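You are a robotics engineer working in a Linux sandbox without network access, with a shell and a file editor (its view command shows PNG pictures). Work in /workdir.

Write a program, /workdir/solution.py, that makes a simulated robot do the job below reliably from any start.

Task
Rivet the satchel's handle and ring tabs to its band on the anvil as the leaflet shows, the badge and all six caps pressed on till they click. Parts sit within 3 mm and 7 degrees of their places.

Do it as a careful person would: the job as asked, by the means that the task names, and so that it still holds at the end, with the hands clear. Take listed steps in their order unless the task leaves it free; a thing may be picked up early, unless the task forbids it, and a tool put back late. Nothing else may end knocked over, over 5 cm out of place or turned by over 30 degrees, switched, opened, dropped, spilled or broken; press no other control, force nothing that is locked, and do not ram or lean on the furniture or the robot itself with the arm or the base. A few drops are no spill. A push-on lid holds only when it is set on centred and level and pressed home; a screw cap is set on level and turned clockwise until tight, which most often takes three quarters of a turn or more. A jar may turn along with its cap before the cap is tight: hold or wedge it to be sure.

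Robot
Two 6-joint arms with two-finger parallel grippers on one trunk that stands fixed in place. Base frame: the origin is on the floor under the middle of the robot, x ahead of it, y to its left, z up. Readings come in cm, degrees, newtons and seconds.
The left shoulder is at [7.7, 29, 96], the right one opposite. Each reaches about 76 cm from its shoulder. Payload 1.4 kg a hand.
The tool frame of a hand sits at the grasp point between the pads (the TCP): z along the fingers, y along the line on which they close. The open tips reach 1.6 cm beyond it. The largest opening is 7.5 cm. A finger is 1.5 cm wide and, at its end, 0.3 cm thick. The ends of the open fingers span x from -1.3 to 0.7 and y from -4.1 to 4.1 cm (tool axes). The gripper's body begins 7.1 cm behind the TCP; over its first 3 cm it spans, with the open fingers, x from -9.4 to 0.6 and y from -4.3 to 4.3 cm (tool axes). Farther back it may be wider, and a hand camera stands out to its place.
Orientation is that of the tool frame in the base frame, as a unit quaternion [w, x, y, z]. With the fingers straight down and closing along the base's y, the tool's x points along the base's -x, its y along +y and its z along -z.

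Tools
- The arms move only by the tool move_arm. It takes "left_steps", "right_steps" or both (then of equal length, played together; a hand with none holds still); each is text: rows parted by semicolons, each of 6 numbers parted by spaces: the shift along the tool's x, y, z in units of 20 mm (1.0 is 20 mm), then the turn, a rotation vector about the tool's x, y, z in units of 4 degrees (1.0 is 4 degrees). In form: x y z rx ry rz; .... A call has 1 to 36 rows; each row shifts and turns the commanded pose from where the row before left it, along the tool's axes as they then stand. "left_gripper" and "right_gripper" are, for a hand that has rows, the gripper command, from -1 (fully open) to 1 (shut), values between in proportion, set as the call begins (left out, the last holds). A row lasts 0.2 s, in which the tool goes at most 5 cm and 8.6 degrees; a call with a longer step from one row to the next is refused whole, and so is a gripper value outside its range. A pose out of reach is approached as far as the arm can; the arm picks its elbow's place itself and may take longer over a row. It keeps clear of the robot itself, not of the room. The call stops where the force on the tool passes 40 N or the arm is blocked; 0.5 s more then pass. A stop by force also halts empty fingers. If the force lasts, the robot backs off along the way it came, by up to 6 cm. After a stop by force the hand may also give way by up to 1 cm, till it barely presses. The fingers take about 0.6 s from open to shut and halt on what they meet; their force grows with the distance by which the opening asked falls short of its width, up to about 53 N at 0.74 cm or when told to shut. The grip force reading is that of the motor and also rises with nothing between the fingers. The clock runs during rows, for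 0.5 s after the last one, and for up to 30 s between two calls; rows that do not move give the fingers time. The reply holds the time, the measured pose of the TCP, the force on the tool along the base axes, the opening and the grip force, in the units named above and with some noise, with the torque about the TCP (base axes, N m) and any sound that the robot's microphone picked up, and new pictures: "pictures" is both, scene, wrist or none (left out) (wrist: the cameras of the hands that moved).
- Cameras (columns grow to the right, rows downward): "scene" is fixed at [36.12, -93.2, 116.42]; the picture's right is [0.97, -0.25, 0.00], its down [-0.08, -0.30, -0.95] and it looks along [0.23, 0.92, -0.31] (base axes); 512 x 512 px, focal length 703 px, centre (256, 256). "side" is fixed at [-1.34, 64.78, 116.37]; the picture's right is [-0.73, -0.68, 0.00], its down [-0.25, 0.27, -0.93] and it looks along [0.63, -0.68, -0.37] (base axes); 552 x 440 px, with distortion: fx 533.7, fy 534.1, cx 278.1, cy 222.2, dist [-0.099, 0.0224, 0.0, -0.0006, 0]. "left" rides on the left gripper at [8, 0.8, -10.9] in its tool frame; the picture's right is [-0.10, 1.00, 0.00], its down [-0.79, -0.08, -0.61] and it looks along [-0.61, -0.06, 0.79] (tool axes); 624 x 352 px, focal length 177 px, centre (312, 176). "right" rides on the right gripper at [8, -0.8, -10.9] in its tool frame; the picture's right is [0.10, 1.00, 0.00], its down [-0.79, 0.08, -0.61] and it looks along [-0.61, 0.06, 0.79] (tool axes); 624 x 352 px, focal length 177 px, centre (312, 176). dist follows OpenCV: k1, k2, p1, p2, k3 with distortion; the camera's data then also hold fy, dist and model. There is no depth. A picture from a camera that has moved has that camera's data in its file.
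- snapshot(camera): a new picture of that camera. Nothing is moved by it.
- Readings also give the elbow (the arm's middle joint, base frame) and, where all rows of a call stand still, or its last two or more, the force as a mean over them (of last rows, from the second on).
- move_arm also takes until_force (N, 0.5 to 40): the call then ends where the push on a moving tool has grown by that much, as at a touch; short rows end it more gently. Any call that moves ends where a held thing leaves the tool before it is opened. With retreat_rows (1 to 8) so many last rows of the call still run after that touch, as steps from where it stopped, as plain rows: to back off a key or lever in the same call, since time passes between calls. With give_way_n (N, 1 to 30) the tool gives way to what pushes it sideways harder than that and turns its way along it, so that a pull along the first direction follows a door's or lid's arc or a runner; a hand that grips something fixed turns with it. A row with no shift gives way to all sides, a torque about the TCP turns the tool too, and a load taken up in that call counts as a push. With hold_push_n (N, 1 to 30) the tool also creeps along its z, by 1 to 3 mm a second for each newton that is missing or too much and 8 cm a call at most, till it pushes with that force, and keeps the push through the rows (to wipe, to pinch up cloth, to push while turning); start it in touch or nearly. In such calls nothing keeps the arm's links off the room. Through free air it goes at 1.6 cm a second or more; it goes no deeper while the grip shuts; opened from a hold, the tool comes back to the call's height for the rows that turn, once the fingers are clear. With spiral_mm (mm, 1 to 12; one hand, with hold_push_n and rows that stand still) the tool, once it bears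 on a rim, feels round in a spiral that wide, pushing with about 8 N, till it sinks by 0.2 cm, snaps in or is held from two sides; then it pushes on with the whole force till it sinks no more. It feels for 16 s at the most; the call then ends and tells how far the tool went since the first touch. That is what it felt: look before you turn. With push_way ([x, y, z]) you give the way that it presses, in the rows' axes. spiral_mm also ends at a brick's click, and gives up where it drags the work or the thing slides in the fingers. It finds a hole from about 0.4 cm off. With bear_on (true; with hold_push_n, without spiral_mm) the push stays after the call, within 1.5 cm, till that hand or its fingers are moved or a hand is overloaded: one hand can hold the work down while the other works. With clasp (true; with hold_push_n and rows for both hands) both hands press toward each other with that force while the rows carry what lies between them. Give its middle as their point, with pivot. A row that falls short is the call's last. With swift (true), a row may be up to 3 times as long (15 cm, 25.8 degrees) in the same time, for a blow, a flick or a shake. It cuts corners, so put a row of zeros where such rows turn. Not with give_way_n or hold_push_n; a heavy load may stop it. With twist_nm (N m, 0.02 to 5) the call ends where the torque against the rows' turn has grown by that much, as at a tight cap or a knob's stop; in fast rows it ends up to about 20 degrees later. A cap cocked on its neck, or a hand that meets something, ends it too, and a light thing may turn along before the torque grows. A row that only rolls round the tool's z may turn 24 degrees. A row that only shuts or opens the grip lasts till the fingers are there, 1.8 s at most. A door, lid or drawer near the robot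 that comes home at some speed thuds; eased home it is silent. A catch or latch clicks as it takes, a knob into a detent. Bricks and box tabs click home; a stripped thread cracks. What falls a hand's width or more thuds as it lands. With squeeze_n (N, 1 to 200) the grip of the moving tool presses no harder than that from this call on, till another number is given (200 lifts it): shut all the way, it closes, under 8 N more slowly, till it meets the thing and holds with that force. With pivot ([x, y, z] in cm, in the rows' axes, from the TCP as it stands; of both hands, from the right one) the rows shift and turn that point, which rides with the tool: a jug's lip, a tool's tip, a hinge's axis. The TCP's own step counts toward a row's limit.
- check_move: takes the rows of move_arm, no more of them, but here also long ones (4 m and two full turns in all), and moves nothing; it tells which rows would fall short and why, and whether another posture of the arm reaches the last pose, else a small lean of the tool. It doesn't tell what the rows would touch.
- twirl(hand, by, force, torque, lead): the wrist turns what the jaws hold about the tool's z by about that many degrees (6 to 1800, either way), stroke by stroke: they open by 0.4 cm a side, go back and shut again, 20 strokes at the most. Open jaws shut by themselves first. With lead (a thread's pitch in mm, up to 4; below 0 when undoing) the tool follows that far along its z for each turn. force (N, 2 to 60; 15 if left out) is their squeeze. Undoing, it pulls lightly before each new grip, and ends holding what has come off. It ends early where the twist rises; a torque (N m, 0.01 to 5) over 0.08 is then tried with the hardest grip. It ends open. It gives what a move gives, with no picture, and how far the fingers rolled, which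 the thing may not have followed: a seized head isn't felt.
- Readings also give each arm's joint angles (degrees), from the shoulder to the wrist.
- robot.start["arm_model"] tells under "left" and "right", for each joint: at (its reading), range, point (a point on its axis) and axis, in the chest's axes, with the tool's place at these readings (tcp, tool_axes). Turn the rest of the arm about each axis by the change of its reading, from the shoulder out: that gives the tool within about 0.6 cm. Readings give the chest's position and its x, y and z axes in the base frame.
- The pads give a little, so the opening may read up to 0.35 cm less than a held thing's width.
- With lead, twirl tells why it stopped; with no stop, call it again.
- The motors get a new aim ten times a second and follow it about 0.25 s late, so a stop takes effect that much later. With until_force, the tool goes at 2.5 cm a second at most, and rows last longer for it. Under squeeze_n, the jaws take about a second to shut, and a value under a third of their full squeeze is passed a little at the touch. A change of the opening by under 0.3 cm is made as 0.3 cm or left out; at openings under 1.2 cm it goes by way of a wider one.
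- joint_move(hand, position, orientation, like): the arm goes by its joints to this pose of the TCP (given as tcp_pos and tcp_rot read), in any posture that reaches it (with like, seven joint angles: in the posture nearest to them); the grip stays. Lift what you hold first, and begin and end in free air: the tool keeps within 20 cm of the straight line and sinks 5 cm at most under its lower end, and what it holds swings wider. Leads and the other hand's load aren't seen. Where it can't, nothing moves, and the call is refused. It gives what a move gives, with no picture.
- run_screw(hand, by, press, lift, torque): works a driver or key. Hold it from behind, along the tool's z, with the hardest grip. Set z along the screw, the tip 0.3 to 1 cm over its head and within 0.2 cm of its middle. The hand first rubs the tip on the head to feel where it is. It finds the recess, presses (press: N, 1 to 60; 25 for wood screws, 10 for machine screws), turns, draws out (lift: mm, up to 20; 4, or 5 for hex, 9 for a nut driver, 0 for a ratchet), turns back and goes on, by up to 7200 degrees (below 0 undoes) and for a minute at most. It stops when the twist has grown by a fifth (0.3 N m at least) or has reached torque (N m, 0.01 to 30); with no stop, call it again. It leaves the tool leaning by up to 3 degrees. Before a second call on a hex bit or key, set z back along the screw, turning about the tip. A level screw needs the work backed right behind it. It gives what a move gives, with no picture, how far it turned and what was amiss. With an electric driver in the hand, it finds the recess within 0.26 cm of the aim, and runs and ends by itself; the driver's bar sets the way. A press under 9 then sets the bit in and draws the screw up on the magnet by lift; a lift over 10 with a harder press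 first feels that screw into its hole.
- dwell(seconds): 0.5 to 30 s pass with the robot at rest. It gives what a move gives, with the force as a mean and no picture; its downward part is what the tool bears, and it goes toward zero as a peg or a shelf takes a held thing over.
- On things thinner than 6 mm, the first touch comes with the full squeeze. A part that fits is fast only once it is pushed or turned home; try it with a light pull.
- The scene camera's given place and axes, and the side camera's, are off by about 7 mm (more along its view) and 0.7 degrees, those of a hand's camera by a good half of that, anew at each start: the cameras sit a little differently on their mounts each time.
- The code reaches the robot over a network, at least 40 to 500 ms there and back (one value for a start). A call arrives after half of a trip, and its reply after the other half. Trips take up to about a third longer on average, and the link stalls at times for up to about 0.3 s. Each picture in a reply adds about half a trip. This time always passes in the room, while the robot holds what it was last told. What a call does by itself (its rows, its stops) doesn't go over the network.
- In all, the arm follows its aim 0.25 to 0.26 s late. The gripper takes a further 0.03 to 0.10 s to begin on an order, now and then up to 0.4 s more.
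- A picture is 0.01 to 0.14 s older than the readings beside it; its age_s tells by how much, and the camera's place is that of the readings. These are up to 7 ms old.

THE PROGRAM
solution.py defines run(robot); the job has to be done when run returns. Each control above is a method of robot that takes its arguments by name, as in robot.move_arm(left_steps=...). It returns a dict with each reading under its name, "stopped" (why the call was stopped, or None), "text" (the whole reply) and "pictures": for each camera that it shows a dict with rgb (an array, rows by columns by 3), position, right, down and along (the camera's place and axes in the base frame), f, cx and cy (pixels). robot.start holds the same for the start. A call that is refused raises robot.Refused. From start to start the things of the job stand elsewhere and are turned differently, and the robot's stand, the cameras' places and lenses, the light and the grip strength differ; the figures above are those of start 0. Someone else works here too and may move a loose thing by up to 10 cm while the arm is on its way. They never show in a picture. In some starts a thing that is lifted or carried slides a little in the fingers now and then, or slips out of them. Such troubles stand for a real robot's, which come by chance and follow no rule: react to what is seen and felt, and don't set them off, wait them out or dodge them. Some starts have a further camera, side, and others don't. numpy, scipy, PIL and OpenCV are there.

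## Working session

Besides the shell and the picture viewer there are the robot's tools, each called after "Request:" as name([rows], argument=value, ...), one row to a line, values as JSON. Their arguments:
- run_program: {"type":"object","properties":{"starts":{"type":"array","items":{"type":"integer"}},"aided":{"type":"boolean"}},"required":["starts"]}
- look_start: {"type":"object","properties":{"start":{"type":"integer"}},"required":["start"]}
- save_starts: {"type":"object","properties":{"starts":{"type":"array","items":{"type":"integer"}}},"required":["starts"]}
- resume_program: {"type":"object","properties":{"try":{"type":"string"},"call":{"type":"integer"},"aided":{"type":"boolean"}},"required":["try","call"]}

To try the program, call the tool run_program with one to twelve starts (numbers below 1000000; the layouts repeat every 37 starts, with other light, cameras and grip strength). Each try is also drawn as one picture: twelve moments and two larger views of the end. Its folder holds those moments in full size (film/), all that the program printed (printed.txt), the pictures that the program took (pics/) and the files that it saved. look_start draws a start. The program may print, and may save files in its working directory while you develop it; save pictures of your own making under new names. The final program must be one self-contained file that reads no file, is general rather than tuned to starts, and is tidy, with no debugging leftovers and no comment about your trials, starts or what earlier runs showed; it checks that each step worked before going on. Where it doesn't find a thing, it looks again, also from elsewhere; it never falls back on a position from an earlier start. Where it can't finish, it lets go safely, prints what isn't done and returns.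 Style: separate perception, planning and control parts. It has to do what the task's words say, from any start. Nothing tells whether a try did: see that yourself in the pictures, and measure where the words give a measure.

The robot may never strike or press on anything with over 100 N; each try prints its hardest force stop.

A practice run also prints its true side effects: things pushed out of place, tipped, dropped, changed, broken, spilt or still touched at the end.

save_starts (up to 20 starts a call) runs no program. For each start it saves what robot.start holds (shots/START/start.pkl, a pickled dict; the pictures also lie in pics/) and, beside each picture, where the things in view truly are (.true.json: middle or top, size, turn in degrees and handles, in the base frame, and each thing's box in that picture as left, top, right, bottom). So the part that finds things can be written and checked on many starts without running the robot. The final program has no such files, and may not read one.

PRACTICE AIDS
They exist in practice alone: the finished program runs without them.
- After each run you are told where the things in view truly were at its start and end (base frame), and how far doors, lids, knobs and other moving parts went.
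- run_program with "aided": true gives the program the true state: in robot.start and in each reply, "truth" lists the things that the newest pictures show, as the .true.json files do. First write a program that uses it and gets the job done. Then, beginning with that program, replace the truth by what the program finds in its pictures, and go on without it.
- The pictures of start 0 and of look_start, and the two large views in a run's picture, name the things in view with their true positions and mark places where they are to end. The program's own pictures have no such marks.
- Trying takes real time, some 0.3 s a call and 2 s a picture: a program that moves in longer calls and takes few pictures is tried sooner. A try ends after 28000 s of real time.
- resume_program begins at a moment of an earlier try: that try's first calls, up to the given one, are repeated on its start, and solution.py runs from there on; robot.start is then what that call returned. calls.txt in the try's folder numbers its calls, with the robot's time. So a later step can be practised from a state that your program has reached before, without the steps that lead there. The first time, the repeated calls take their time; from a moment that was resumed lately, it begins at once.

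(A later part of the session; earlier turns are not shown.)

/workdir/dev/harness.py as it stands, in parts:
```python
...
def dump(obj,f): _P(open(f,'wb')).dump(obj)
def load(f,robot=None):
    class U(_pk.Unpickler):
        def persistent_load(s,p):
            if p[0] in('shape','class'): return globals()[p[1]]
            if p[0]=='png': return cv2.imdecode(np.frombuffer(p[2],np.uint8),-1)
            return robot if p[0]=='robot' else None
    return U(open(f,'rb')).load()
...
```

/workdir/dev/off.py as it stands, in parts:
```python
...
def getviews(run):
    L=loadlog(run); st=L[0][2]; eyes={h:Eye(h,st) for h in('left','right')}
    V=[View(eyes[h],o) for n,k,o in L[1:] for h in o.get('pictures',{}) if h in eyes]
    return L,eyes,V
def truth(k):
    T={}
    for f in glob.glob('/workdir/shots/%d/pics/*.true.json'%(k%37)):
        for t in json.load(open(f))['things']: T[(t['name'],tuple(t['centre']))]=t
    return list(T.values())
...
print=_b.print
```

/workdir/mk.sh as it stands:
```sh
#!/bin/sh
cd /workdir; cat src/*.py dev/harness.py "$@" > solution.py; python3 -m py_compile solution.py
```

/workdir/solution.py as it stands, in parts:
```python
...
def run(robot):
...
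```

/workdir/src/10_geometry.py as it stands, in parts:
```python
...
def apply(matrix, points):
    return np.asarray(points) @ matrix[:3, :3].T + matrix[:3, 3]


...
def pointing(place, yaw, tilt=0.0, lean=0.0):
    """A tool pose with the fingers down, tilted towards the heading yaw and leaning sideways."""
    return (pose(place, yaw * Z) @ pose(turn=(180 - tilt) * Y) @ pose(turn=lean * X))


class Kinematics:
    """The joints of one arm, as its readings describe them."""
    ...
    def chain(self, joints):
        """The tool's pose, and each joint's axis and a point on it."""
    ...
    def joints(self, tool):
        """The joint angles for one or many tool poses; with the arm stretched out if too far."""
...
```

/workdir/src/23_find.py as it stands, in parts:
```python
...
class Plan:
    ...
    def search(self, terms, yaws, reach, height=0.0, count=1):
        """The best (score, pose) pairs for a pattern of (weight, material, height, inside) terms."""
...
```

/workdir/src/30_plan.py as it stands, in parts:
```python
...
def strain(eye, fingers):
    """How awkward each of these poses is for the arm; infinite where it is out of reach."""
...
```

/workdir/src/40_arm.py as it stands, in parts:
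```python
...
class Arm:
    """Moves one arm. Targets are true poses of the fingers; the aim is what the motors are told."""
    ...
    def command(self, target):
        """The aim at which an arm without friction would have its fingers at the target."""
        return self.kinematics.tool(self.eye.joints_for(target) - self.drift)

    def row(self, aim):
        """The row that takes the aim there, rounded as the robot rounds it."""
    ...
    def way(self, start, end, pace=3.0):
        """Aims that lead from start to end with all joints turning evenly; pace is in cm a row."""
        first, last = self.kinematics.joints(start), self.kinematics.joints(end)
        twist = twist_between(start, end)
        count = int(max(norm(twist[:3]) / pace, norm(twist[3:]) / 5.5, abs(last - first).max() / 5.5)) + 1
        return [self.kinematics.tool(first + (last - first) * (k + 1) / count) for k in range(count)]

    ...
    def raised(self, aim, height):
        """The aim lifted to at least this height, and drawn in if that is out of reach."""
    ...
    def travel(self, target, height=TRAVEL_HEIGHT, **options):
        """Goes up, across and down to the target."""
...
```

View /workdir/start0/pics/000_side.png

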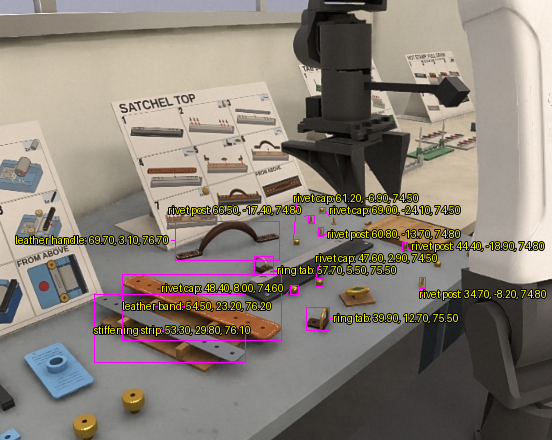

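```bash
cd /workdir && cat dev/off.py dev/util.py && python3 -c "
import json,glob
t=json.load(open(glob.glob('shots/0/pics/*side*.true.json')[0]))
print(json.dumps(t)[:2500])"; ls runs/032_start4 runs/032_start4/film; du -sh runs; df -h /workdir | tail -1
```

```text
import sys; sys.path.insert(0,'/workdir/dev')
from util import *
for f in sorted(glob.glob('/workdir/src/*.py')): exec(compile(open(f).read(),f,'exec'))
def getviews(run):
    L=loadlog(run); st=L[0][2]; eyes={h:Eye(h,st) for h in('left','right')}
    V=[View(eyes[h],o) for n,k,o in L[1:] for h in o.get('pictures',{}) if h in eyes]
    return L,eyes,V
def truth(k):
    T={}
    for f in glob.glob('/workdir/shots/%d/pics/*.true.json'%(k%37)):
        for t in json.load(open(f))['things']: T[(t['name'],tuple(t['centre']))]=t
    return list(T.values())
def rect(v,T,ea,eb,res,ch=None):
    A,B=np.meshgrid(np.arange(ea[0],ea[1],res)+res/2,np.arange(eb[1],eb[0],-res)-res/2)
    uv=v.project(apply(T,np.dstack([A,B,0*A])))
    return sample(v.raw if ch is None else v.channel(ch),uv,cv2.INTER_CUBIC),sample(v.clear,uv,cv2.INTER_NEAREST)
S9=[0,1,2,3,4,5,8,14,17,22,28,35]
def draw(v,bodies,s=3,box=None,blockers=(),found=True,reach=2):
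    im=zoom(v.raw,s).copy(); U=[]
    for b in bodies:
        for look,P,uv,n in outline_samples(v,b,blockers):
            U.append(uv)
            for p in uv: cv2.circle(im,tuple(((p+.5)*s-.5).round().astype(int)),0 if s<6 else 1,(255,0,0),-1)
    if box is not None:
        if np.isscalar(box):
            c=np.vstack(U).mean(0) if U else v.project(outer_frame(v,bodies[0])[:3,3]); c=np.clip(c,box,[624-box,352-box]); box=(c[0]-box,c[1]-box,c[0]+box,c[1]+box)
        x0,y0,x1,y1=[int(a)*s for a in box]; im=im[y0:y1,x0:x1]
    return im
def calib(V):
    eyes=list({v.eye:0 for v in V})
    marks,S=calibrate_on_spots(V); A=Body(ANVIL,Plan(V,.25,(22,-36),(72,42)).search(*PATTERNS[ANVIL])[0][1],(1,1,.0,0,0,2))
    for r in (4,3): adjust([trace(v,A,r) for v in V],[A],tolerance=r/2)
    for r in (3,2,1.5,1.5):
        T=[trace(v,A,r,noise=1) for v in V]; adjust(S+T,[A]+marks,V,eyes,tolerance=r/3)
    return A,marks,S,T
def facing(v,o,ext,res,ch=None):
    d=unit(o-v.camera[:3,3]); a=unit(np.cross(d,Z)); b=np.cross(a,d)
    return rect(v,frame(o,a,b,-d),(-ext,ext),(-ext,ext),res,ch)[0]
def nearest(V,p,k):
    return sorted([v for v in V if v.shows(p+np.array([[1,1,0],[-1,-1,0],[1,-1,1],[-1,1,1]])*.7).all()],key=lambda v:-v.scale(p))[:k]
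def loadC(k):
    C=pickle.load(open('/workdir/tmp/C.pkl','rb'))[k]; L,eyes,V=getviews('/workdir/runs/010_start%d'%k)
    for h in eyes: eyes[h].errors=C['errors'][h]; eyes[h].grip=C['grip'][h]
    for v,s in zip(V,C['slack']): v.slack=s; v.update()
    return eyes,V,Body(ANVIL,C['anvil'],(1,1,0,0,0,2))
def tr(k,name): return [t for t in truth(k) if name in t['name']]
def blend(V,F,ea,eb,res,power=6,top=None):
    A,B=np.meshgrid(np.arange(ea[0],ea[1],res)+res/2,np.arange(eb[1],eb[0],-res)-res/2); P=apply(F,np.dstack([A,B,0*A])); tot=wt=0
    for v in V:
        uv=v.project(P); d=v.camera[:3,3]-P; w=sample(cv2.erode(v.clear,np.ones((5,5))),uv,cv2.INTER_NEAREST)*(v.scale(P)/10*np.clip(unit(d)@F[:3,2],0,1))**power*(((P-v.camera[:3,3])@v.camera[:3,2])>2)
        tot=tot+w[...,None]*sample(v.channel('rgb'),uv,cv2.INTER_CUBIC); wt=wt+w
    return tot/np.maximum(wt,1e-12)[...,None]
def ticks(im,ea,eb,res):
    im=np.ascontiguousarray(im)
    for a in range(int(np.ceil(ea[0])),int(ea[1])+1):
        x=int((a-ea[0])/res); cv2.line(im,(x,0),(x,6 if a%5 else 14),(255,255,0))
    for b in range(int(np.ceil(eb[0])),int(eb[1])+1):
        y=int((eb[1]-b)/res); cv2.line(im,(0,y),(6 if b else 14,y),(255,255,0))
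    return im
SHAPES={s.name:s for s in (ANVIL,STRIP,BAND,RACK,HANDLE,TAB,BADGE,STAND,POST,CAP,BLOCK)}
def loadB(k):
    eyes,V,A=loadC(k); C=pickle.load(open('/workdir/tmp/C.pkl','rb'))[k]
    return eyes,V,[Body(SHAPES[n],p,s) for n,p,s in C['bodies']]
def infront(v,b,sc=5): return b.shape.radius>5 or (v.shows(b.place) and v.scale(b.place)>sc and (b.place-v.camera[:3,3])@v.camera[:3,2]>3)
exec(open('/workdir/dev/harness.py').read())
print=_b.print
import pickle, cv2, numpy as np, glob, json, os, sys, time
np.set_printoptions(precision=3,suppress=True,linewidth=170)
def loadlog(run):
    L=pickle.load(open(run+'/log.pkl','rb'))
    for n,k,o in L:
        for p in o.get('pictures',{}).values(): p['rgb']=cv2.imdecode(p['rgb'],1)
    return L
def tile(ims,cols):
    h=max(i.shape[0] for i in ims); w=max(i.shape[1] for i in ims)
    ims=[np.pad(i if i.ndim==3 else np.dstack([i]*3),((0,h-i.shape[0]+1),(0,w-i.shape[1]+1),(0,0))) for i in ims]
    ims+=[np.zeros_like(ims[0])]*(-len(ims)%cols)
    return np.vstack([np.hstack(ims[i:i+cols]) for i in range(0,len(ims),cols)])
def out(im,f='tmp/a.png'): cv2.imwrite('/workdir/'+f,im[...,::-1] if im.ndim==3 else im)
def u8(a,lo=0,hi=1): return np.clip((a-lo)/(hi-lo)*255,0,255).astype(np.uint8)
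def zoom(im,s): return cv2.resize(im,None,fx=s,fy=s,interpolation=cv2.INTER_CUBIC)
def label(im,t): im=np.ascontiguousarray(im); cv2.putText(im,str(t),(2,11),0,.4,(255,255,0),1); return im
{"time_s": 0.0, "things": [{"name": "stiffening strip", "centre": [53.3, 29.8, 76.1], "size": [26.8, 2.8, 0.2], "yaw": 10.0, "tilt": 0, "foot_top_z": [76.0, 76.1], "box": [94, 294, 245, 362]}, {"name": "leather band", "centre": [54.5, 23.2, 76.2], "size": [28.4, 4.0, 0.3], "yaw": 10.0, "tilt": 0, "foot_top_z": [76.0, 76.3], "box": [122, 274, 281, 340]}, {"name": "rivet post", "centre": [62.4, -20.1, 74.8], "size": [1.1, 1.1, 1.6], "yaw": 134.0, "tilt": 0, "foot_top_z": [74.0, 75.6]}, {"name": "rivet post", "centre": [44.4, -18.9, 74.8], "size": [1.1, 1.1, 1.6], "yaw": -88.0, "tilt": 0, "foot_top_z": [74.0, 75.6], "box": [402, 242, 407, 251]}, {"name": "rivet post", "centre": [56.7, -24.3, 74.4], "size": [1.1, 1.1, 1.6], "yaw": -106.0, "tilt": 105, "foot_top_z": [73.4, 75.3]}, {"name": "rivet post", "centre": [60.8, -13.7, 74.8], "size": [1.1, 1.1, 1.6], "yaw": -179.0, "tilt": 0, "foot_top_z": [74.0, 75.6], "box": [318, 227, 323, 236]}, {"name": "rivet post", "centre": [34.7, -8.2, 74.8], "size": [1.1, 1.1, 1.6], "yaw": 99.0, "tilt": 0, "foot_top_z": [74.0, 75.6], "box": [419, 277, 425, 288]}, {"name": "rivet post", "centre": [66.5, -17.4, 74.8], "size": [1.1, 1.1, 1.6], "yaw": -147.0, "tilt": 0, "foot_top_z": [74.0, 75.6], "box": [308, 215, 314, 223]}, {"name": "leather handle", "centre": [69.7, 3.1, 76.7], "size": [21.2, 2.4, 5.6], "yaw": 72.0, "tilt": 0, "foot_top_z": [73.9, 79.5], "box": [175, 221, 279, 260]}, {"name": "ring tab", "centre": [39.9, 12.7, 75.5], "size": [2.9, 3.1, 3.0], "yaw": -160.0, "tilt": 0, "foot_top_z": [74.0, 77.0], "box": [306, 307, 329, 330]}, {"name": "ring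 tab", "centre": [57.7, 5.5, 75.5], "size": [2.9, 3.1, 3.0], "yaw": 96.0, "tilt": 0, "foot_top_z": [74.0, 77.0], "box": [254, 256, 273, 274]}, {"name": "rivet cap", "centre": [69.0, -24.1, 74.5], "size": [1.2, 1.2, 1.0], "yaw": -178.0, "tilt": 0, "foot_top_z": [74.0, 75.0], "box": [319, 207, 325, 213]}, {"name": "rivet cap", "centre": [48.4, 8.0, 74.6], "size": [1.2, 1.2, 1.0], "yaw": -87.0, "tilt": 90, "foot_top_z": [73.7, 75.5], "box": [290, 285, 298, 294]}, {"name": "rivet cap", "centre": [33.7, -24.8, 74.5], "size": [1.2, 1.2, 1.0], "yaw": -141.0, "tilt": 0, "foot_top_z": [74.0, 75.0]}, {"name": "rivet cap", "centre": [47.6, 2.9, 74.5], "size": [1.2, 1.2, 1.0], "yaw": 72.0, "tilt": 0, "foot_top_z": [74.0, 75.0], "box": [315, 278, 323, 286]}, {"name": "rivet cap", "centre": [61.2, -6.9, 74.5], "size": [1.2, 1.2, 1.0], "yaw": -24.0, "tilt": 0, "foot_top_z": [74.0, 75.0], "bo
runs/032_start4:
calls.txt
dev.txt
film
film.png
pics
printed.txt
solution.py
state.pkl
views.pkl

runs/032_start4/film:
00_855s.png
01_901s.png
02_901s.png
03_949s.png
04_1002s.png
05_1055s.png
06_1055s.png
07_1113s.png
08_1179s.png
09_1245s.png
10_1245s.png
11_1245s.png
1016M	runs
/dev/vda        252G  2.9G   79G   4% /
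```

```bash
cd /workdir && cat > tmp/lay.py <<'E'
import sys; sys.path.insert(0,'dev')
from off import *
for k in range(37):
    T=truth(k); g=lambda n:[t for t in T if n in t['name']]
    f=lambda t:'(%.0f,%.0f%s)'%(t['centre'][0],t['centre'][1],' t%d'%t['tilt'] if t['tilt']>5 else '')
    y=lambda t:'(%.0f,%.0f|%d)'%(t['centre'][0],t['centre'][1],t['yaw'])
    P=g('post');C=g('rivet cap'); A=np.array([t['centre'] for t in P+C])
    print(k,'band',*map(y,g('band')),'hd',*map(y,g('handle')),'tab',*map(f,g('tab')),'bdg',*map(f,g('badge')),'n',len(P),len(C),'x %.0f..%.0f y %.0f..%.0f'%(A[:,0].min(),A[:,0].max(),A[:,1].min(),A[:,1].max()),*[t['name'][6:]+f(t) for t in P+C if t['tilt']>5])
print({t['name'] for k in range(37) for t in truth(k)})
E
python3 tmp/lay.py
```

```text
0 band (54,23|10) hd (70,3|72) tab (40,13) (58,6) bdg n 6 5 x 34..69 y -25..8 post(57,-24 t105) cap(48,8 t90)
1 band (38,33|-16) hd (54,6|-79) tab (28,15) (37,18) bdg n 6 5 x 25..57 y -22..2 cap(36,-4 t90)
2 band (51,27|-11) hd (60,9|99) tab (44,45) (30,2) bdg n 6 5 x 28..64 y -23..16 post(36,-7 t106)
3 band (48,31|-6) hd (64,-5|89) tab (28,-10) (43,20) bdg n 6 5 x 30..59 y -18..19
4 band (46,18|-12) hd (60,-13|90) tab (30,-32) (36,8) bdg n 6 5 x 29..58 y -29..-9 post(44,-27 t10)
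5 band (57,24|-20) hd (71,5|102) tab (43,7) (63,0) bdg n 6 5 x 38..68 y -28..8
6 band (40,38|-11) hd (57,13|58) tab (35,24) (36,7) bdg n 6 5 x 26..58 y -18..22
7 band (46,33|12) hd (64,0|94) tab (58,16) (36,23) bdg n 5 6 x 35..68 y -21..16 post(57,-6 t105)
8 band (43,36|18) hd (53,-2|-74) tab (32,18) (32,26) bdg n 6 5 x 25..54 y -18..23 cap(47,6 t180)
9 band (42,34|7) hd (56,14|-89) tab (64,21) (59,-2) bdg n 6 5 x 31..61 y -16..17
10 band (40,16|-3) hd (57,-2|110) tab (33,-7) (34,1) bdg n 6 5 x 25..57 y -35..-3
11 band (43,28|6) hd (58,0|-90) tab (65,-6) (69,8) bdg n 6 5 x 28..62 y -26..6
12 band (48,32|-13) hd (54,12|-97) tab (37,13) (30,-15) bdg n 6 5 x 34..64 y -23..9
13 band (34,29|-24) hd (51,8|93) tab (62,5) (27,10) bdg n 6 5 x 27..58 y -20..2
14 band (49,32|-14) hd (59,9|-83) tab (38,-2) (43,6) bdg n 6 5 x 35..67 y -17..15
15 band (40,30|4) hd (56,9|-95) tab (61,25) (34,12) bdg (38,-4) (38,-4) n 2 5 x 27..59 y -22..10 cap(52,1 t153)
16 band (30,29|-10) hd (49,6|101) tab (31,9) (21,13) bdg n 6 5 x 19..56 y -23..14
17 band (40,32|5) hd (63,5|87) tab (53,12) (31,-8) bdg n 6 5 x 28..60 y -21..20
18 band (39,29|-29) hd (49,-5|-87) tab (33,5) (26,-8) bdg n 5 6 x 24..54 y -27..16
19 band (39,19|-2) hd (52,-3|-90) tab (35,-4) (60,-11) bdg (27,-4) n 4 6 x 27..57 y -22..6 post(38,1 t105)
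20 band (41,38|-9) hd (58,1|100) tab (36,23) (41,16) bdg n 5 6 x 28..64 y -13..28
21 band (41,19|15) hd (48,-4|-27) tab (31,-17) (66,-2) bdg n 6 5 x 28..68 y -37..7
22 band (47,25|6) hd (57,-13|65) tab (58,2) (58,10) bdg n 6 5 x 27..51 y -28..8 cap(51,-28 t180)
23 band (38,30|-22) hd (54,11|-42) tab (26,-11) (57,-8) bdg n 6 5 x 24..61 y -22..12
24 band (34,30|-10) hd (47,9|-81) tab (40,46) (21,19) bdg n 6 5 x 21..56 y -19..15
25 band (67,20|-44) hd (44,7|39) tab (56,9) (64,-9) bdg (48,-2) (48,-2) n 2 6 x 33..71 y -32..-2
26 band (46,31|4) hd (59,10|-90) tab (39,18) (40,9) bdg n 6 5 x 27..56 y -20..17
27 band (55,15|-3) hd (73,-7|-108) tab (40,-17) (41,-30) bdg n 6 5 x 38..67 y -36..-2
28 band (50,21|-18) hd (67,-2|84) tab (60,6) (45,5) bdg n 6 5 x 34..64 y -32..-4 post(37,-27 t105)
29 band (45,29|14) hd (59,-3|-103) tab (49,47) (30,4) bdg n 6 5 x 27..57 y -18..20
30 band (38,31|-3) hd (51,12|-103) tab (30,22) (28,15) bdg n 6 5 x 24..59 y -18..19
31 band (58,28|14) hd (71,10|-87) tab (64,-1) (66,7) bdg n 6 5 x 39..69 y -20..18 cap(52,8 t180)
32 band (43,32|0) hd (59,10|-89) tab (35,21) (68,9) bdg n 6 5 x 36..70 y -22..13
33 band (39,23|-7) hd (63,4|93) tab (36,9) (29,7) bdg n 5 6 x 22..57 y -25..7
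34 band (34,18|-15) hd (52,-18|94) tab (50,-3) (45,-10) bdg n 6 5 x 20..43 y -38..1
35 band (43,16|16) hd (55,-17|92) tab (54,3) (64,-21) bdg n 6 5 x 29..63 y -33..-0 post(53,-11 t106) post(45,-22 t105)
36 band (37,29|13) hd (57,4|94) tab (26,-6) (30,20) bdg n 5 6 x 25..61 y -21..13
{'leather handle', 'ring tab', 'rivet cap', 'oval badge', 'badge rest', 'rivet post', 'rivet block', 'comb shelf', 'stiffening strip', 'strap rest', 'leather band'}
```

```bash
cd /workdir && ls -ld --time-style=full-iso runs/009_* runs/010_* | awk '{print $7,$9}'; ls -l --time-style=full-iso runs/009_start0 runs/009_start35 | awk '{print $7,$9}'; tail -3 runs/032_start4/calls.txt | cut -c1-200; cat runs/032_start4/printed.txt | head; nproc; grep -n "" runs/026_start4/dev.txt | tail -40 | cut -c1-220
```

```text
02:29:01.980565425 runs/009_start0
02:29:06.072565620 runs/009_start1
02:29:30.692566797 runs/009_start14
02:29:34.848566996 runs/009_start17
02:29:09.996565808 runs/009_start2
02:29:38.948567192 runs/009_start22
02:29:43.192567395 runs/009_start28
02:29:14.384566018 runs/009_start3
02:29:47.196567586 runs/009_start35
02:29:18.540566216 runs/009_start4
02:29:22.672566414 runs/009_start5
02:29:26.780566610 runs/009_start8
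02:43:29.968606920 runs/010_start2
02:42:42.340604643 runs/010_start22
02:42:30.556604080 runs/010_start4
 
 
02:29:01.982364656 cal.pkl
00:00:00.000000000 calls.txt
02:23:33.412549717 film
00:00:00.000000000 film.png
02:23:28.696549492 log.pkl
02:23:27.346383380 pics
02:22:35.953372099 printed.txt
02:22:35.636723297 solution.py
 
 
 
02:29:47.199676705 cal.pkl
00:00:00.000000000 calls.txt
02:23:30.964549600 film
00:00:00.000000000 film.png
02:23:25.952549360 log.pkl
02:23:24.652521696 pics
02:22:33.120368467 printed.txt
02:22:32.810635576 solution.py
436 1235.4 s move_arm
437 1239.0 s move_arm
438 1245.1 s move_arm
2
69: POST 3 q 0.86 [ 0.02  0.03  0.02  0.92 -0.05  0.  ] ([47.5, 1.4, 77.2], -152.0, 0) [18, 14, 17]
70: POST 0 q 0.87 [-0.02  0.16  0.05 14.13  1.32  0.  ] ([47.5, -18.1, 77.3], -119.0, 14) [17, 23, 15]
71: POST 1 q 0.76 [-0.04 -0.06  0.03 -0.47 -2.25  0.  ] ([47.4, -15.6, 77.2], 166.0, 0) [18, 18, 18]
72: POST 2 q 0.75 [-0.07 -0.08  0.04 -0.73 -0.89  0.  ] ([47.4, -13.6, 77.2], 29.0, 0) [19, 15, 22]
73:PLAN post [ 47.43 -17.98  76.45] right cost 0.2 tilt 2 az -90 ->-270 [-0.34  0.    0.8 ]
74: at grasp q 0.95 0.85 [-0.05 -0.04 -0.   -0.   -0.   -0.  ] err [-0.03 -0.05  0.08  0.23 -0.38  0.1 ]
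75: shut w 0.3 vs plan [ 0.1  -0.    0.    0.25 -0.07 -0.05] []
76:  in hand q 1.00 [-0.1   0.   -0.02  0.1   0.28  0.  ] w 0.3
77:  in hand q 0.82 [-0.01  0.    0.    0.03 -0.12  0.  ] w 0.3
78:   touch [-0.21 -0.03 -0.09] [0.7  0.15 3.45] []
79:  in hand q 0.82 [-0.02  0.    0.    0.04 -0.14 -0.  ] w 0.3
80:   ray shift [ 0.01 -0.06  0.06]
81:   touch [-0.12  0.09 -0.03] [-0.29 -0.04  2.  ] []
82:   touch [-0.03 -0.05 -0.22] [0.84 0.48 2.36] []
83: POST 0 q 0.86 [-0.06 -0.09  0.05  0.92  0.92 -0.  ] ([47.4, -18.1, 77.2], 62.0, 0) [17, 23, 15]
84: POST 1 q 0.80 [-0.05 -0.08  0.05 -2.08 -2.25  0.  ] ([47.4, -15.6, 77.2], 166.0, 0) [18, 18, 18]
85: POST 2 q 0.76 [-0.05 -0.06  0.06 -0.06 -1.53 -0.  ] ([47.4, -13.6, 77.2], 29.0, 0) [19, 15, 23]
86:saved posts.pkl call 277
87:PLAN strip [47.35 24.34 75.94] left cost 1.7 tilt 30 az -13 ->-90 [-1.7  0.  -0.1]
88: at grasp q 0.95 0.96 [0.26 0.34 0.03 0.   0.   1.23] err [-0.08 -0.07  0.02 -0.05 -0.08  0.04]
89: shut w 2.73 vs plan [-0.25 -0.   -0.01  0.04 -0.26  0.12] []
90:  in hand q 0.96 [-0.02  0.01  0.02  0.02  0.05 -0.18] w 2.73
91:  in hand q 0.85 [ 0.01  0.   -0.03  0.2  -0.07 -0.11] w 2.73
92:  in hand q 0.94 [-0.02  0.    0.01 -0.04  0.05  0.02] w 2.73
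93:   touch [-0.01 -0.06 -0.05 -0.   -0.06  0.06] [-0.03  0.05  0.68] []
94:   touch [-0.16  0.31 -0.44 -0.12  0.32 -0.76] [-0.03  0.4  -0.82] []
95: before release [ 0.2  -0.13  0.77 -0.19 -0.32  0.01] [-0.52  0.49 -0.68] ([47.6, -6.3, 77.4], -90.0, 1) [([47.5, 5.9, 77.3], 13), ([47.5, -13.7, 77.3], 12), ([47.5, -15.8, 77.3], 12), ([47.5, 1.3, 77.3], 13), ([47.5,
96: RESULT strip q 0.87 [-0.   -0.01 -0.01 -0.03  0.08 -0.02] ([47.6, -6.0, 76.7], -90.0, 0) [([47.5, 6.1, 77.2], 0), ([47.5, -13.6, 77.2], 0), ([47.5, -15.6, 77.2], 0), ([47.5, 1.5, 77.2], 0), ([47.5, -18.1, 77.2], 0), 
97:saved strip.pkl call 298
98:PLAN band [46.23 18.28 75.97] left cost 1.1 tilt 30 az -12 ->-90 [-1.7  0.  -0.1]
99: at grasp q 0.92 0.93 [-0.   -0.11  0.03  0.    0.    0.13] err [-0.04  0.04 -0.05  0.29 -0.09  0.11]
100: shut w 3.9 vs plan [-0.23  0.   -0.05 -0.05 -0.11 -0.04] []
101:  in hand q 0.94 [-0.01  0.01  0.02 -0.44  0.03  0.17] w 3.9
102:  in hand q 0.98 [-0.01 -0.01  0.05  0.02 -0.1   0.13] w 3.9
103:  in hand q 0.98 [ 0.02  0.02 -0.06 -0.55  0.12  0.35] w 3.9
104:   touch [-0.08  0.25 -0.48  0.03  0.26 -0.75] [-0.4   0.48 -0.09] []
105: before release [-0.    0.11  0.55  0.46 -0.29 -0.2 ] [-0.85  0.88 -0.24] ([47.4, -6.0, 77.5], -90.0, 1) [([47.4, 6.1, 77.2], 0), ([47.4, 1.5, 77.2], 0), ([47.4, 3.6, 77.2], 0)]
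106: RESULT band q 1.00 [-0.06 -0.11 -0.01 -0.01 -0.02 -0.3 ] ([47.5, -6.2, 76.9], -90.0, 0) [([47.5, 6.0, 77.2], 0), ([47.4, -13.6, 77.2], 0), ([47.4, -15.7, 77.2], 0), ([47.4, 1.4, 77.2], 0), ([47.4, -18.2, 77.2], 0), 
107:saved band.pkl call 318
108:saved state.pkl call 318
```

```bash
cd /workdir && cat > tmp/t1.py <<'E'
import sys; sys.path.insert(0,'dev')
from off import *
import time
for k in (0,2,22,35):
    L,eyes,V=getviews('runs/009_start%d'%k)
    print([ (n,list(kw)) for n,kw,o in L[:2]],len(V))
    break
L=pickle.load(open('runs/009_start0/log.pkl','rb'))
print(L[3][2]['text'])
import subprocess
print(subprocess.run("grep -rh -i 'meet the robot\|out of reach' runs/*/dev.txt runs/*/printed.txt | cut -c1-300 | sort | uniq -c | sort -rn | head -8; grep -rl check_move runs/*/solution.py | head; grep -rh 'blocked' runs/*/dev.txt | cut -c1-400 | head -3",shell=True,capture_output=True,text=True).stdout)
E
python3 tmp/t1.py 2>&1 | tail -40
```

```text
/workdir/tmp/t1.py:11: SyntaxWarning: invalid escape sequence '\|'
  print(subprocess.run("grep -rh -i 'meet the robot\|out of reach' runs/*/dev.txt runs/*/printed.txt | cut -c1-300 | sort | uniq -c | sort -rn | head -8; grep -rl check_move runs/*/solution.py | head; grep -rh 'blocked' runs/*/dev.txt | cut -c1-400 | head -3",shell=True,capture_output=True,text=True).stdout)
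[('start', []), ('move_arm', ['left_steps'])] 20
time_s: 9.0
left_tcp_pos: [24.03, 42.05, 97.84]
left_tcp_rot: [0.0, -0.173, 0.985, 0.001]
left_ft_force: [-0.2, 0.7, 0.7]
left_mean force: [0.54, 0.3, 0.11]
left_ft_torque: [0.02, -0.03, -0.02]
left_grip_width: 7.51
left_grasp_force: 0.1
left_joint angles: [-31.3, -2.8, 0.0, 107.7, 75.0, 90.1, -11.4]
left_elbow: [6.59, 30.41, 122.42]
right_tcp_pos: [40.09, -10.06, 92.02]
right_tcp_rot: [0.004, -0.09, 0.996, 0.002]
right_ft_force: [-1.4, 0.2, -0.5]
right_mean force: [-1.77, -1.33, -0.23]
right_ft_torque: [-0.01, -0.01, 0.03]
right_grip_width: 7.51
right_grasp_force: 0.1
right_joint angles: [28.4, 37.9, 0.0, 67.5, 74.1, 90.0, 18.1]
right_elbow: [22.02, -21.3, 116.8]
right joints allow a turn about the tool's z of: [100.0, -140.0]
chest position: [-0.02, 0.0, 96.01]
chest axes: [[1.0, 0.0, 0.0], [0.0, 1.0, 0.0], [0.0, 0.0, 1.0]]
      1 !! None ["right hand out of reach, approached as far as the arm can: row 1 (row 1: the arm would meet the robot's body; short by 0.4 cm and 0.0 degrees)"]
   press 37 [-0.07  0.08  0.3 ] [ 0.01  0.02 -0.16] [-0.75 -0.44 31.23] ['stops so far: 1', 'stopped in row 6 (right hand): the arm was blocked (hand on something outside); the commanded pose is now the measured one'] ([47.6, -6.3, 77.5], -90.0, 1)
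   press 41 [ 0.08 -0.08 -0.49] [-0.12 -0.2   0.02] [0.1 0.9 3.6] ['stops so far: 2', 'stopped in row 4 (left hand): the arm was blocked (hand on something outside); the commanded pose is now the measured one'] ([47.6, 6.0, 78.0], 98.0, 0)
press 38 pos [-0.09  0.07  0.06] lag [ 0.  0.  0. -0.  0. -0.] jlag [-0.  0. -0.  0. -0. -0.] F [-0.4  -0.17 32.37] t 878.1 ['stopped in row 4 (right hand): the arm was blocked (hand on something outside); the commanded pose is now the ']
```

```bash
cd /workdir && cat > dev/x6.py <<'E'
def run(robot):
    rng=np.random.default_rng(0); out=[]
    A={h:Arm(robot,h) for h in('left','right')}
    A['left'].travel(pointing((24,42,98),20)); a=A['right']; a.travel(pointing((35,-25,88),0))
    n=0
    while n<300:
        p=(rng.uniform(17,42),rng.uniform(-42,25),rng.uniform(76,79)); yaw=rng.uniform(-180,180); tilt=rng.uniform(-28,46)
        T=pointing(p,yaw,tilt)
        if not np.isfinite(strain(a.eye,T)): continue
        n+=1; aim=a.aim.copy(); up=a.raised(a.command(T),86); w=a.way(aim,up); w=w[len(w)%30::max(len(w)//10,1)]+[up,a.command(T)]
        rows=';'.join(a.row(x) for x in w); a.aim=aim
        try: r=robot.check_move(right_steps=rows)
        except robot.Refused as e: print('REF',e); continue
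        if n<3: print({k:v for k,v in r.items()})
        out.append((p,yaw,tilt,a.kinematics.joints(T),r['text']))
    _pk.dump(out,open('chk.pkl','wb'))
E
./mk.sh dev/x6.py
```

```text
(no output)
```

Request:
run_program(starts=[4], aided=true)

```text
start 4: the program ran to its end; ended at 39 s after 302 calls; force stops 0; side effects: none; picture: runs/033_start4/film.png
truly, at the start (base frame, cm): stiffening strip middle [47.9, 24.6, 76.1], turned -12.0 degrees; leather band middle [46.5, 18.0, 76.2], turned -12.0 degrees; rivet post middle [32.1, -9.2, 74.8], turned 42.0 degrees; rivet post middle [53.7, -29.2, 74.8], turned 164.0 degrees; rivet post middle [58.3, -28.6, 74.8], turned 136.0 degrees; rivet post middle [43.7, -26.7, 76.0], turned 90.0 degrees; rivet post middle [28.6, -22.9, 74.8], turned -14.0 degrees; rivet post middle [50.6, -26.6, 74.8], turned 11.0 degrees; leather handle middle [60.0, -12.8, 76.7], turned 90.0 degrees; ring tab middle [30.5, -31.5, 75.5], turned 86.0 degrees; ring tab middle [36.1, 8.5, 75.5], turned -14.0 degrees; rivet cap middle [40.2, -21.5, 74.5], turned -1.0 degrees; rivet cap middle [54.4, -13.8, 74.5], turned -117.0 degrees; rivet cap middle [34.0, -14.3, 74.5], turned 100.0 degrees; rivet cap middle [52.9, -23.0, 74.5], turned -72.0 degrees; rivet cap middle [37.5, -17.2, 74.5], turned 142.0 degrees
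truly, at the end (base frame, cm): stiffening strip middle [47.9, 24.6, 76.1], turned -12.0 degrees; leather band middle [46.5, 18.0, 76.2], turned -12.0 degrees; rivet post middle [32.1, -9.2, 74.8], turned 42.0 degrees; rivet post middle [53.7, -29.2, 74.8], turned 164.0 degrees; rivet post middle [58.3, -28.6, 74.8], turned 136.0 degrees; rivet post middle [43.7, -26.7, 76.0], turned 90.0 degrees; rivet post middle [28.6, -22.9, 74.8], turned -14.0 degrees; rivet post middle [50.6, -26.6, 74.8], turned 11.0 degrees; leather handle middle [60.0, -12.8, 76.7], turned 90.0 degrees; ring tab middle [30.5, -31.5, 75.5], turned 86.0 degrees; ring tab middle [36.1, 8.5, 75.5], turned -14.0 degrees; rivet cap middle [40.2, -21.5, 74.5], turned -1.0 degrees; rivet cap middle [54.4, -13.8, 74.5], turned -117.0 degrees; rivet cap middle [34.0, -14.3, 74.5], turned 100.0 degrees; rivet cap middle [52.9, -23.0, 74.5], turned -72.0 degrees; rivet cap middle [37.5, -17.2, 74.5], turned 142.0 degrees
et cap', 'centre': [52.9, -23.0, 74.5], 'size': [1.2, 1.2, 1.0], 'yaw': -72.0, 'tilt': 0, 'foot_top_z': [74.0, 75.0]}, {'name': 'rivet cap', 'centre': [37.5, -17.2, 74.5], 'size': [1.2, 1.2, 1.0], 'yaw': 142.0, 'tilt': 0, 'foot_top_z': [74.0, 75.0]}], 'pictures': {}}
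{'stopped': None, 'text': 'every row is in reach', 'every row is in reach': '', 'truth': [{'name': 'stiffening strip', 'centre': [47.9, 24.6, 76.1], 'size': [26.8, 2.8, 0.2], 'yaw': -12.0, 'tilt': 0, 'foot_top_z': [76.0, 76.1]}, {'name': 'leather band', 'centre': [46.5, 18.0, 76.2], 'size': [28.4, 4.0, 0.3], 'yaw': -12.0, 'tilt': 0, 'foot_top_z': [76.0, 76.3]}, {'name': 'rivet post', 'centre': [32.1, -9.2, 74.8], 'size': [1.1, 1.1, 1.6], 'yaw': 42.0, 'tilt': 0, 'foot_top_z': [74.0, 75.6]}, {'name': 'rivet post', 'centre': [53.7, -29.2, 74.8], 'size': [1.1, 1.1, 1.6], 'yaw': 164.0, 'tilt': 0, 'foot_top_z': [74.0, 75.6]}, {'name': 'rivet post', 'centre': [58.3, -28.6, 74.8], 'size': [1.1, 1.1, 1.6], 'yaw': 136.0, 'tilt': 0, 'foot_top_z': [74.0, 75.6]}, {'name': 'rivet post', 'centre': [43.7, -26.7, 76.0], 'size': [1.1, 1.1, 1.6], 'yaw': 90.0, 'tilt': 10, 'foot_top_z': [75.0, 76.9]}, {'name': 'rivet post', 'centre': [28.6, -22.9, 74.8], 'size': [1.1, 1.1, 1.6], 'yaw': -14.0, 'tilt': 0, 'foot_top_z': [74.0, 75.6]}, {'name': 'rivet post', 'centre': [50.6, -26.6, 74.8], 'size': [1.1, 1.1, 1.6], 'yaw': 11.0, 'tilt': 0, 'foot_top_z': [74.0, 75.6]}, {'name': 'leather handle', 'centre': [60.0, -12.8, 76.7], 'size': [21.2, 2.4, 5.6], 'yaw': 90.0, 'tilt': 0, 'foot_top_z': [73.9, 79.5]}, {'name': 'ring tab', 'centre': [30.5, -31.5, 75.5], 'size': [2.9, 3.1, 3.0], 'yaw': 86.0, 'tilt': 0, 'foot_top_z': [74.0, 77.0]}, {'name': 'ring tab', 'centre': [36.1, 8.5, 75.5], 'size': [2.9, 3.1, 3.0], 'yaw': -14.0, 'tilt': 0, 'foot_top_z': [74.0, 77.0]}, {'name': 'rivet cap', 'centre': [40.2, -21.5, 74.5], 'size': [1.2, 1.2, 1.0], 'yaw': -1.0, 'tilt': 0, 'foot_top_z': [74.0, 75.0]}, {'name': 'rivet cap', 'centre': [54.4, -13.8, 74.5], 'size': [1.2, 1.2, 1.0], 'yaw': -117.0, 'tilt': 0, 'foot_top_z':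 [74.0, 75.0]}, {'name': 'rivet cap', 'centre': [34.0, -14.3, 74.5], 'size': [1.2, 1.2, 1.0], 'yaw': 100.0, 'tilt': 0, 'foot_top_z': [74.0, 75.0]}, {'name': 'rivet cap', 'centre': [52.9, -23.0, 74.5], 'size': [1.2, 1.2, 1.0], 'yaw': -72.0, 'tilt': 0, 'foot_top_z': [74.0, 75.0]}, {'name': 'rivet cap', 'centre': [37.5, -17.2, 74.5], 'size': [1.2, 1.2, 1.0], 'yaw': 142.0, 'tilt': 0, 'foot_top_z': [74.0, 75.0]}], 'pictures': {}}
```

```bash
cd /workdir && python3 -c "
import pickle,numpy as np
np.set_printoptions(precision=0,suppress=True)
O=pickle.load(open('runs/033_start4/chk.pkl','rb'))
B=[o for o in O if 'every row' not in o[4]]
print(len(O),len(B))
for o in B[:22]: print(np.array(o[0]),round(o[1]),round(o[2]),o[3],o[4][:110] if o is not B[0] else o[4])
"
```

```text
300 72
[25. -9. 79.] 156 -2 [ 58.  17. 135.  28.  92. -99.] right hand would fall short: row 2 (row 2: the arm would meet the robot's body; short by 2.8 cm and 0.0 degrees; no clear posture reaches the last pose from here; it does with the tool turned by [-5.0, 14.0, 0.0] degrees about the base axes)
[ 17. -18.  76.] 55 -8 [ 50.  20. 142.  26.  91.  -5.] right hand would fall short: row 1, 2 (row 1: the arm would meet the robot's body; short by 2.7 cm and 8.0 deg
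[ 21. -16.  76.] 81 -22 [ 55.  35. 123.  41.  99. -25.] right hand would fall short: row 2 (row 2: the arm would meet the robot's body; short by 6.3 cm and 0.0 degree
[30.  8. 79.] -9 36 [ 66.  43.  92.  34. 124.  71.] right hand would fall short: row 2 (row 2: the arm would meet the robot's body; short by 3.5 cm and 0.0 degree
[17.  6. 78.] 53 17 [ 73.  31. 113.  20.  96.  19.] right hand would fall short: row 1, 2 (row 1: the arm would meet the robot's body; short by 4.7 cm and 7.0 deg
[17. -3. 77.] 171 -20 [ 87.  29. 131.  22. 110. -84.] right hand would fall short: row 10, 11, 12 (row 10: the arm would meet the robot's body; short by 1.8 cm and 
[22. 21. 76.] -178 -4 [  78.   70.   45.   64.   94. -103.] right hand would fall short: row 12 (row 12: the arm would meet the robot's body; short by 5.4 cm and 0.0 degr
[27. -1. 78.] 31 26 [ 56.  24. 127.   5. 101.  23.] right hand would fall short: row 2 (row 2: the arm would meet the robot's body; short by 2.0 cm and 0.0 degree
[ 22. -37.  78.] -111 -23 [-53.  20. 146.  27.  71.  56.] right hand would fall short: row 2 (row 2: the arm would meet the robot's body; short by 7.6 cm and 0.0 degree
[ 26. -22.  78.] 40 17 [ 22.   4. 154.   6.  85. -17.] right hand would fall short: row 2 (row 2: the arm would meet the robot's body; short by 0.4 cm and 0.0 degree
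[27. -4. 79.] -26 34 [ 62.  26. 121.  32. 124.  87.] right hand would fall short: row 2 (row 2: the arm would meet the robot's body; short by 3.2 cm and 0.0 degree
[19. -6. 76.] 111 -26 [ 75.  46. 104.  52. 105. -32.] right hand would fall short: row 1, 2 (row 1: the arm would meet the robot's body; short by 3.3 cm and 15.0 de
[17.  6. 78.] 56 23 [ 74.  28. 119.  11.  97.  16.] right hand would fall short: row 1, 2 (row 1: the arm would meet the robot's body; short by 5.0 cm and 9.0 deg
[ 28. -17.  76.] -26 18 [ 34.  16. 143.  12. 106.  59.] right hand would fall short: row 2 (row 2: the arm would meet the robot's body; short by 1.6 cm and 0.0 degree
[21.  4. 77.] 149 28 [ 60.  36. 107.  36.  62. -89.] right hand would fall short: row 2 (row 2: the arm would meet the robot's body; short by 3.8 cm and 0.0 degree
[18.  3. 77.] 28 31 [ 76.  25. 131.   3. 113.  44.] right hand would fall short: row 1, 2 (row 1: the arm would meet the robot's body; short by 1.6 cm and 2.0 deg
[19.  7. 79.] 141 10 [ 73.  39.  98.  40.  81. -68.] right hand would fall short: row 1, 2 (row 1: the arm would meet the robot's body; short by 2.9 cm and 11.0 de
[24.  9. 77.] 174 4 [  70.   44.   92.   45.   86. -104.] right hand would fall short: row 12 (row 12: the arm would meet the robot's body; short by 3.0 cm and 0.0 degr
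[22. 20. 77.] 22 16 [ 73.  68.  47.  54. 102.  49.] right hand would fall short: row 2 (row 2: the arm would meet the robot's body; short by 1.1 cm and 0.0 degree
[23. 10. 78.] 125 -18 [ 76.  66.  53.  73. 103. -47.] right hand would fall short: row 2 (row 2: the arm would meet the robot's body; short by 5.8 cm and 0.0 degree
[ 25. -15.  79.] -22 37 [ 53.   8. 149.  11. 126.  72.] right hand would fall short: row 2 (row 2: the arm would meet the robot's body; short by 4.3 cm and 0.0 degree
[17.  0. 77.] 46 -9 [66. 43. 98. 47. 87. 19.] right hand would fall short: row 1, 2 (row 1: the arm would meet the robot's body; short by 4.0 cm and 6.0 deg
```

```bash
cd /workdir && cat > tmp/t2.py <<'E'
import sys; sys.path.insert(0,'dev')
from off import *
O=pickle.load(open('runs/033_start4/chk.pkl','rb'))
K=Kinematics('right',[0,0,96]); import re
R=[]
for p,yaw,tilt,j,t in O:
    T,ax,pv=K.chain(j)
    pts=dict(el=pv[2],j4=pv[3],j5=pv[4],cam=apply(T,(8.8,0,-12.2)),sl=apply(T,(-9.4,0,-5)),tcp=T[:3,3])
    R.append((0 if 'every' in t else float(re.search(r'short by ([\d.]+)',t)[1])+.01,j,pts))
def prism_d(q,a,b,zmax=200): return np.hypot(max(abs(q[0])-a,0),max(abs(q[1])-b,0))
for s,j,P in sorted(R,key=lambda r:min(r[2]['j4'][0],r[2]['j5'][0]))[:110:2]:
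    print('%.1f'%s,j[:3].round().astype(int),*['%s %s'%(k,v.round().astype(int)) for k,v in P.items() if k in('j4','j5','cam','sl')])
E
python3 tmp/t2.py
```

```text
1.8 [ 87  29 131] j4 [ 8 -1 98] j5 [ 8 -2 91] cam [21 -4 91] sl [ 7 -2 78]
9.3 [ 74  16 154] j4 [ 11 -11  98] j5 [ 11 -11  91] cam [ 25 -14  90] sl [ 10 -11  78]
1.6 [ 76  25 131] j4 [ 13  -2 100] j5 [13  0 93] cam [ 5 -4 83] sl [23  5 86]
3.0 [-66  20 147] j4 [ 15 -51  98] j5 [ 14 -49  91] cam [ 20 -36  92] sl [ 14 -49  79]
3.3 [ 75  46 104] j4 [16  7 96] j5 [15  4 89] cam [20 -9 91] sl [15  4 77]
2.9 [ 61  11 156] j4 [ 15 -14  99] j5 [ 17 -10  93] cam [ 14 -19  82] sl [20  0 86]
4.7 [ 73  31 113] j4 [ 16   3 102] j5 [17  5 95] cam [10 -4 87] sl [22 12 86]
6.8 [-58  16 152] j4 [ 17 -47  99] j5 [ 17 -47  91] cam [ 27 -38  93] sl [ 17 -47  79]
3.3 [ 72  28 115] j4 [ 17   2 103] j5 [17  2 96] cam [28 -4 89] sl [11  6 85]
3.0 [76 51 78] j4 [ 17  14 102] j5 [17 14 95] cam [ 6 18 87] sl [24 10 85]
2.9 [73 39 98] j4 [ 18   8 103] j5 [18  8 96] cam [27  1 89] sl [13 13 85]
0.0 [ 58  17 146] j4 [ 18 -11 100] j5 [21 -7 94] cam [ 17 -13  82] sl [26  3 88]
4.3 [ 53   8 149] j4 [ 18 -13 102] j5 [ 19 -12  94] cam [12 -9 83] sl [ 29 -17  88]
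7.6 [-53  20 146] j4 [ 20 -48  98] j5 [ 19 -47  91] cam [ 24 -34  92] sl [ 19 -47  79]
7.7 [ 48  10 152] j4 [ 19 -15 101] j5 [ 19 -15  93] cam [ 25 -28  90] sl [ 18 -12  81]
0.8 [ 56  17 141] j4 [ 20 -10 101] j5 [21 -8 94] cam [ 24 -18  84] sl [18  1 85]
5.9 [71 49 88] j4 [ 20  11 100] j5 [20 10 92] cam [27 -2 90] sl [18 12 80]
1.4 [-38   3 155] j4 [ 20 -41 102] j5 [ 21 -42  94] cam [ 10 -37  87] sl [ 28 -45  84]
0.0 [ 44   4 150] j4 [ 20 -16 103] j5 [ 21 -16  95] cam [ 10 -11  88] sl [ 28 -19  86]
0.0 [70 50 88] j4 [21 11 98] j5 [22 15 93] cam [21  9 81] sl [24 27 88]
9.0 [70 50 89] j4 [21 10 99] j5 [22 14 92] cam [25  8 80] sl [15 23 87]
2.7 [ 50  20 142] j4 [ 22 -11  99] j5 [ 21 -12  92] cam [ 13 -23  90] sl [23 -9 80]
1.1 [73 68 47] j4 [ 21  19 101] j5 [22 20 94] cam [11 16 86] sl [29 23 84]
4.3 [68 42 94] j4 [ 22   8 102] j5 [21  7 95] cam [23 -6 91] sl [21 11 83]
0.7 [ 56  20 132] j4 [ 21  -7 102] j5 [21 -7 95] cam [ 18 -20  91] sl [23 -2 83]
8.5 [ 56  24 131] j4 [ 22  -6 100] j5 [22 -6 93] cam [10 -1 88] sl [27 -9 81]
4.0 [66 43 98] j4 [ 22   6 100] j5 [22  5 93] cam [12 -4 90] sl [24  8 80]
1.3 [ 66  39 100] j4 [ 22   6 102] j5 [22  6 95] cam [12 10 86] sl [30  3 86]
5.4 [ 53  25 135] j4 [22 -8 99] j5 [23 -7 91] cam [ 28 -12  79] sl [15  1 86]
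2.8 [68 51 79] j4 [ 23  12 102] j5 [22 10 94] cam [15 -1 93] sl [24 13 82]
2.2 [69 56 70] j4 [ 23  14 101] j5 [23 13 94] cam [15 21 85] sl [29  7 85]
3.5 [66 43 92] j4 [ 23   8 102] j5 [23  9 95] cam [15 11 83] sl [34  8 88]
0.0 [66 49 87] j4 [ 24   9 100] j5 [23  7 93] cam [22 -6 93] sl [23  8 80]
0.0 [69 57 69] j4 [ 23  14 101] j5 [24 16 94] cam [18  6 87] sl [27 23 84]
0.0 [  1   6 158] j4 [ 23 -30 100] j5 [ 23 -30  93] cam [ 23 -21  82] sl [ 24 -40  86]
0.0 [69 64 58] j4 [24 16 99] j5 [23 16 92] cam [34  7 92] sl [23 16 79]
7.0 [ 50  19 134] j4 [ 23  -9 102] j5 [24 -9 94] cam [ 29 -15  83] sl [18  0 88]
0.9 [ 39  13 145] j4 [ 24 -16 101] j5 [ 24 -16  94] cam [17 -6 87] sl [ 28 -22  84]
0.0 [-32  14 149] j4 [ 24 -41 100] j5 [ 24 -41  93] cam [ 11 -37  89] sl [ 28 -43  81]
0.0 [ 52  24 128] j4 [ 24  -7 101] j5 [26 -5 94] cam [ 18 -11  85] sl [33  1 86]
1.5 [ 43  18 139] j4 [ 24 -13 101] j5 [ 25 -12  94] cam [15 -6 86] sl [ 31 -17  84]
3.8 [ 60  36 107] j4 [ 24   2 101] j5 [24  2 94] cam [33 -3 84] sl [16  7 86]
0.0 [ 27  13 148] j4 [ 25 -20 101] j5 [ 25 -21  93] cam [ 23 -11  84] sl [ 26 -30  85]
0.4 [-19   7 152] j4 [ 25 -36 102] j5 [ 25 -36  94] cam [ 29 -25  87] sl [ 22 -43  84]
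0.0 [ 34  20 146] j4 [ 25 -17  98] j5 [ 29 -14  93] cam [ 23 -17  81] sl [ 40 -10  88]
0.0 [ 57  35 116] j4 [25 -1 99] j5 [27  3 93] cam [22 -3 81] sl [35 11 87]
0.0 [  2   4 151] j4 [ 26 -29 103] j5 [ 25 -29  95] cam [ 29 -19  88] sl [ 22 -37  85]
2.0 [ -6  10 153] j4 [ 25 -32 100] j5 [ 25 -32  93] cam [ 12 -30  89] sl [ 30 -33  81]
0.0 [ 32  10 144] j4 [ 25 -18 103] j5 [ 25 -18  95] cam [20 -7 88] sl [ 28 -24  85]
0.0 [ 55  31 114] j4 [ 26  -2 102] j5 [25 -2 95] cam [18  6 86] sl [30 -9 85]
1.7 [ -8   9 153] j4 [ 25 -33 101] j5 [ 27 -33  94] cam [ 15 -35  86] sl [ 35 -32  83]
0.0 [-43  19 134] j4 [ 26 -48 102] j5 [ 25 -48  95] cam [ 26 -34  92] sl [ 25 -51  82]
0.0 [ 16  14 151] j4 [ 26 -24  99] j5 [ 30 -23  94] cam [ 25 -27  81] sl [ 39 -15  88]
1.6 [ 34  16 143] j4 [ 26 -17 101] j5 [ 27 -16  94] cam [ 17 -11  85] sl [ 34 -20  84]
0.0 [67 63 56] j4 [ 26  16 101] j5 [26 17 94] cam [20  7 87] sl [30 24 84]
```

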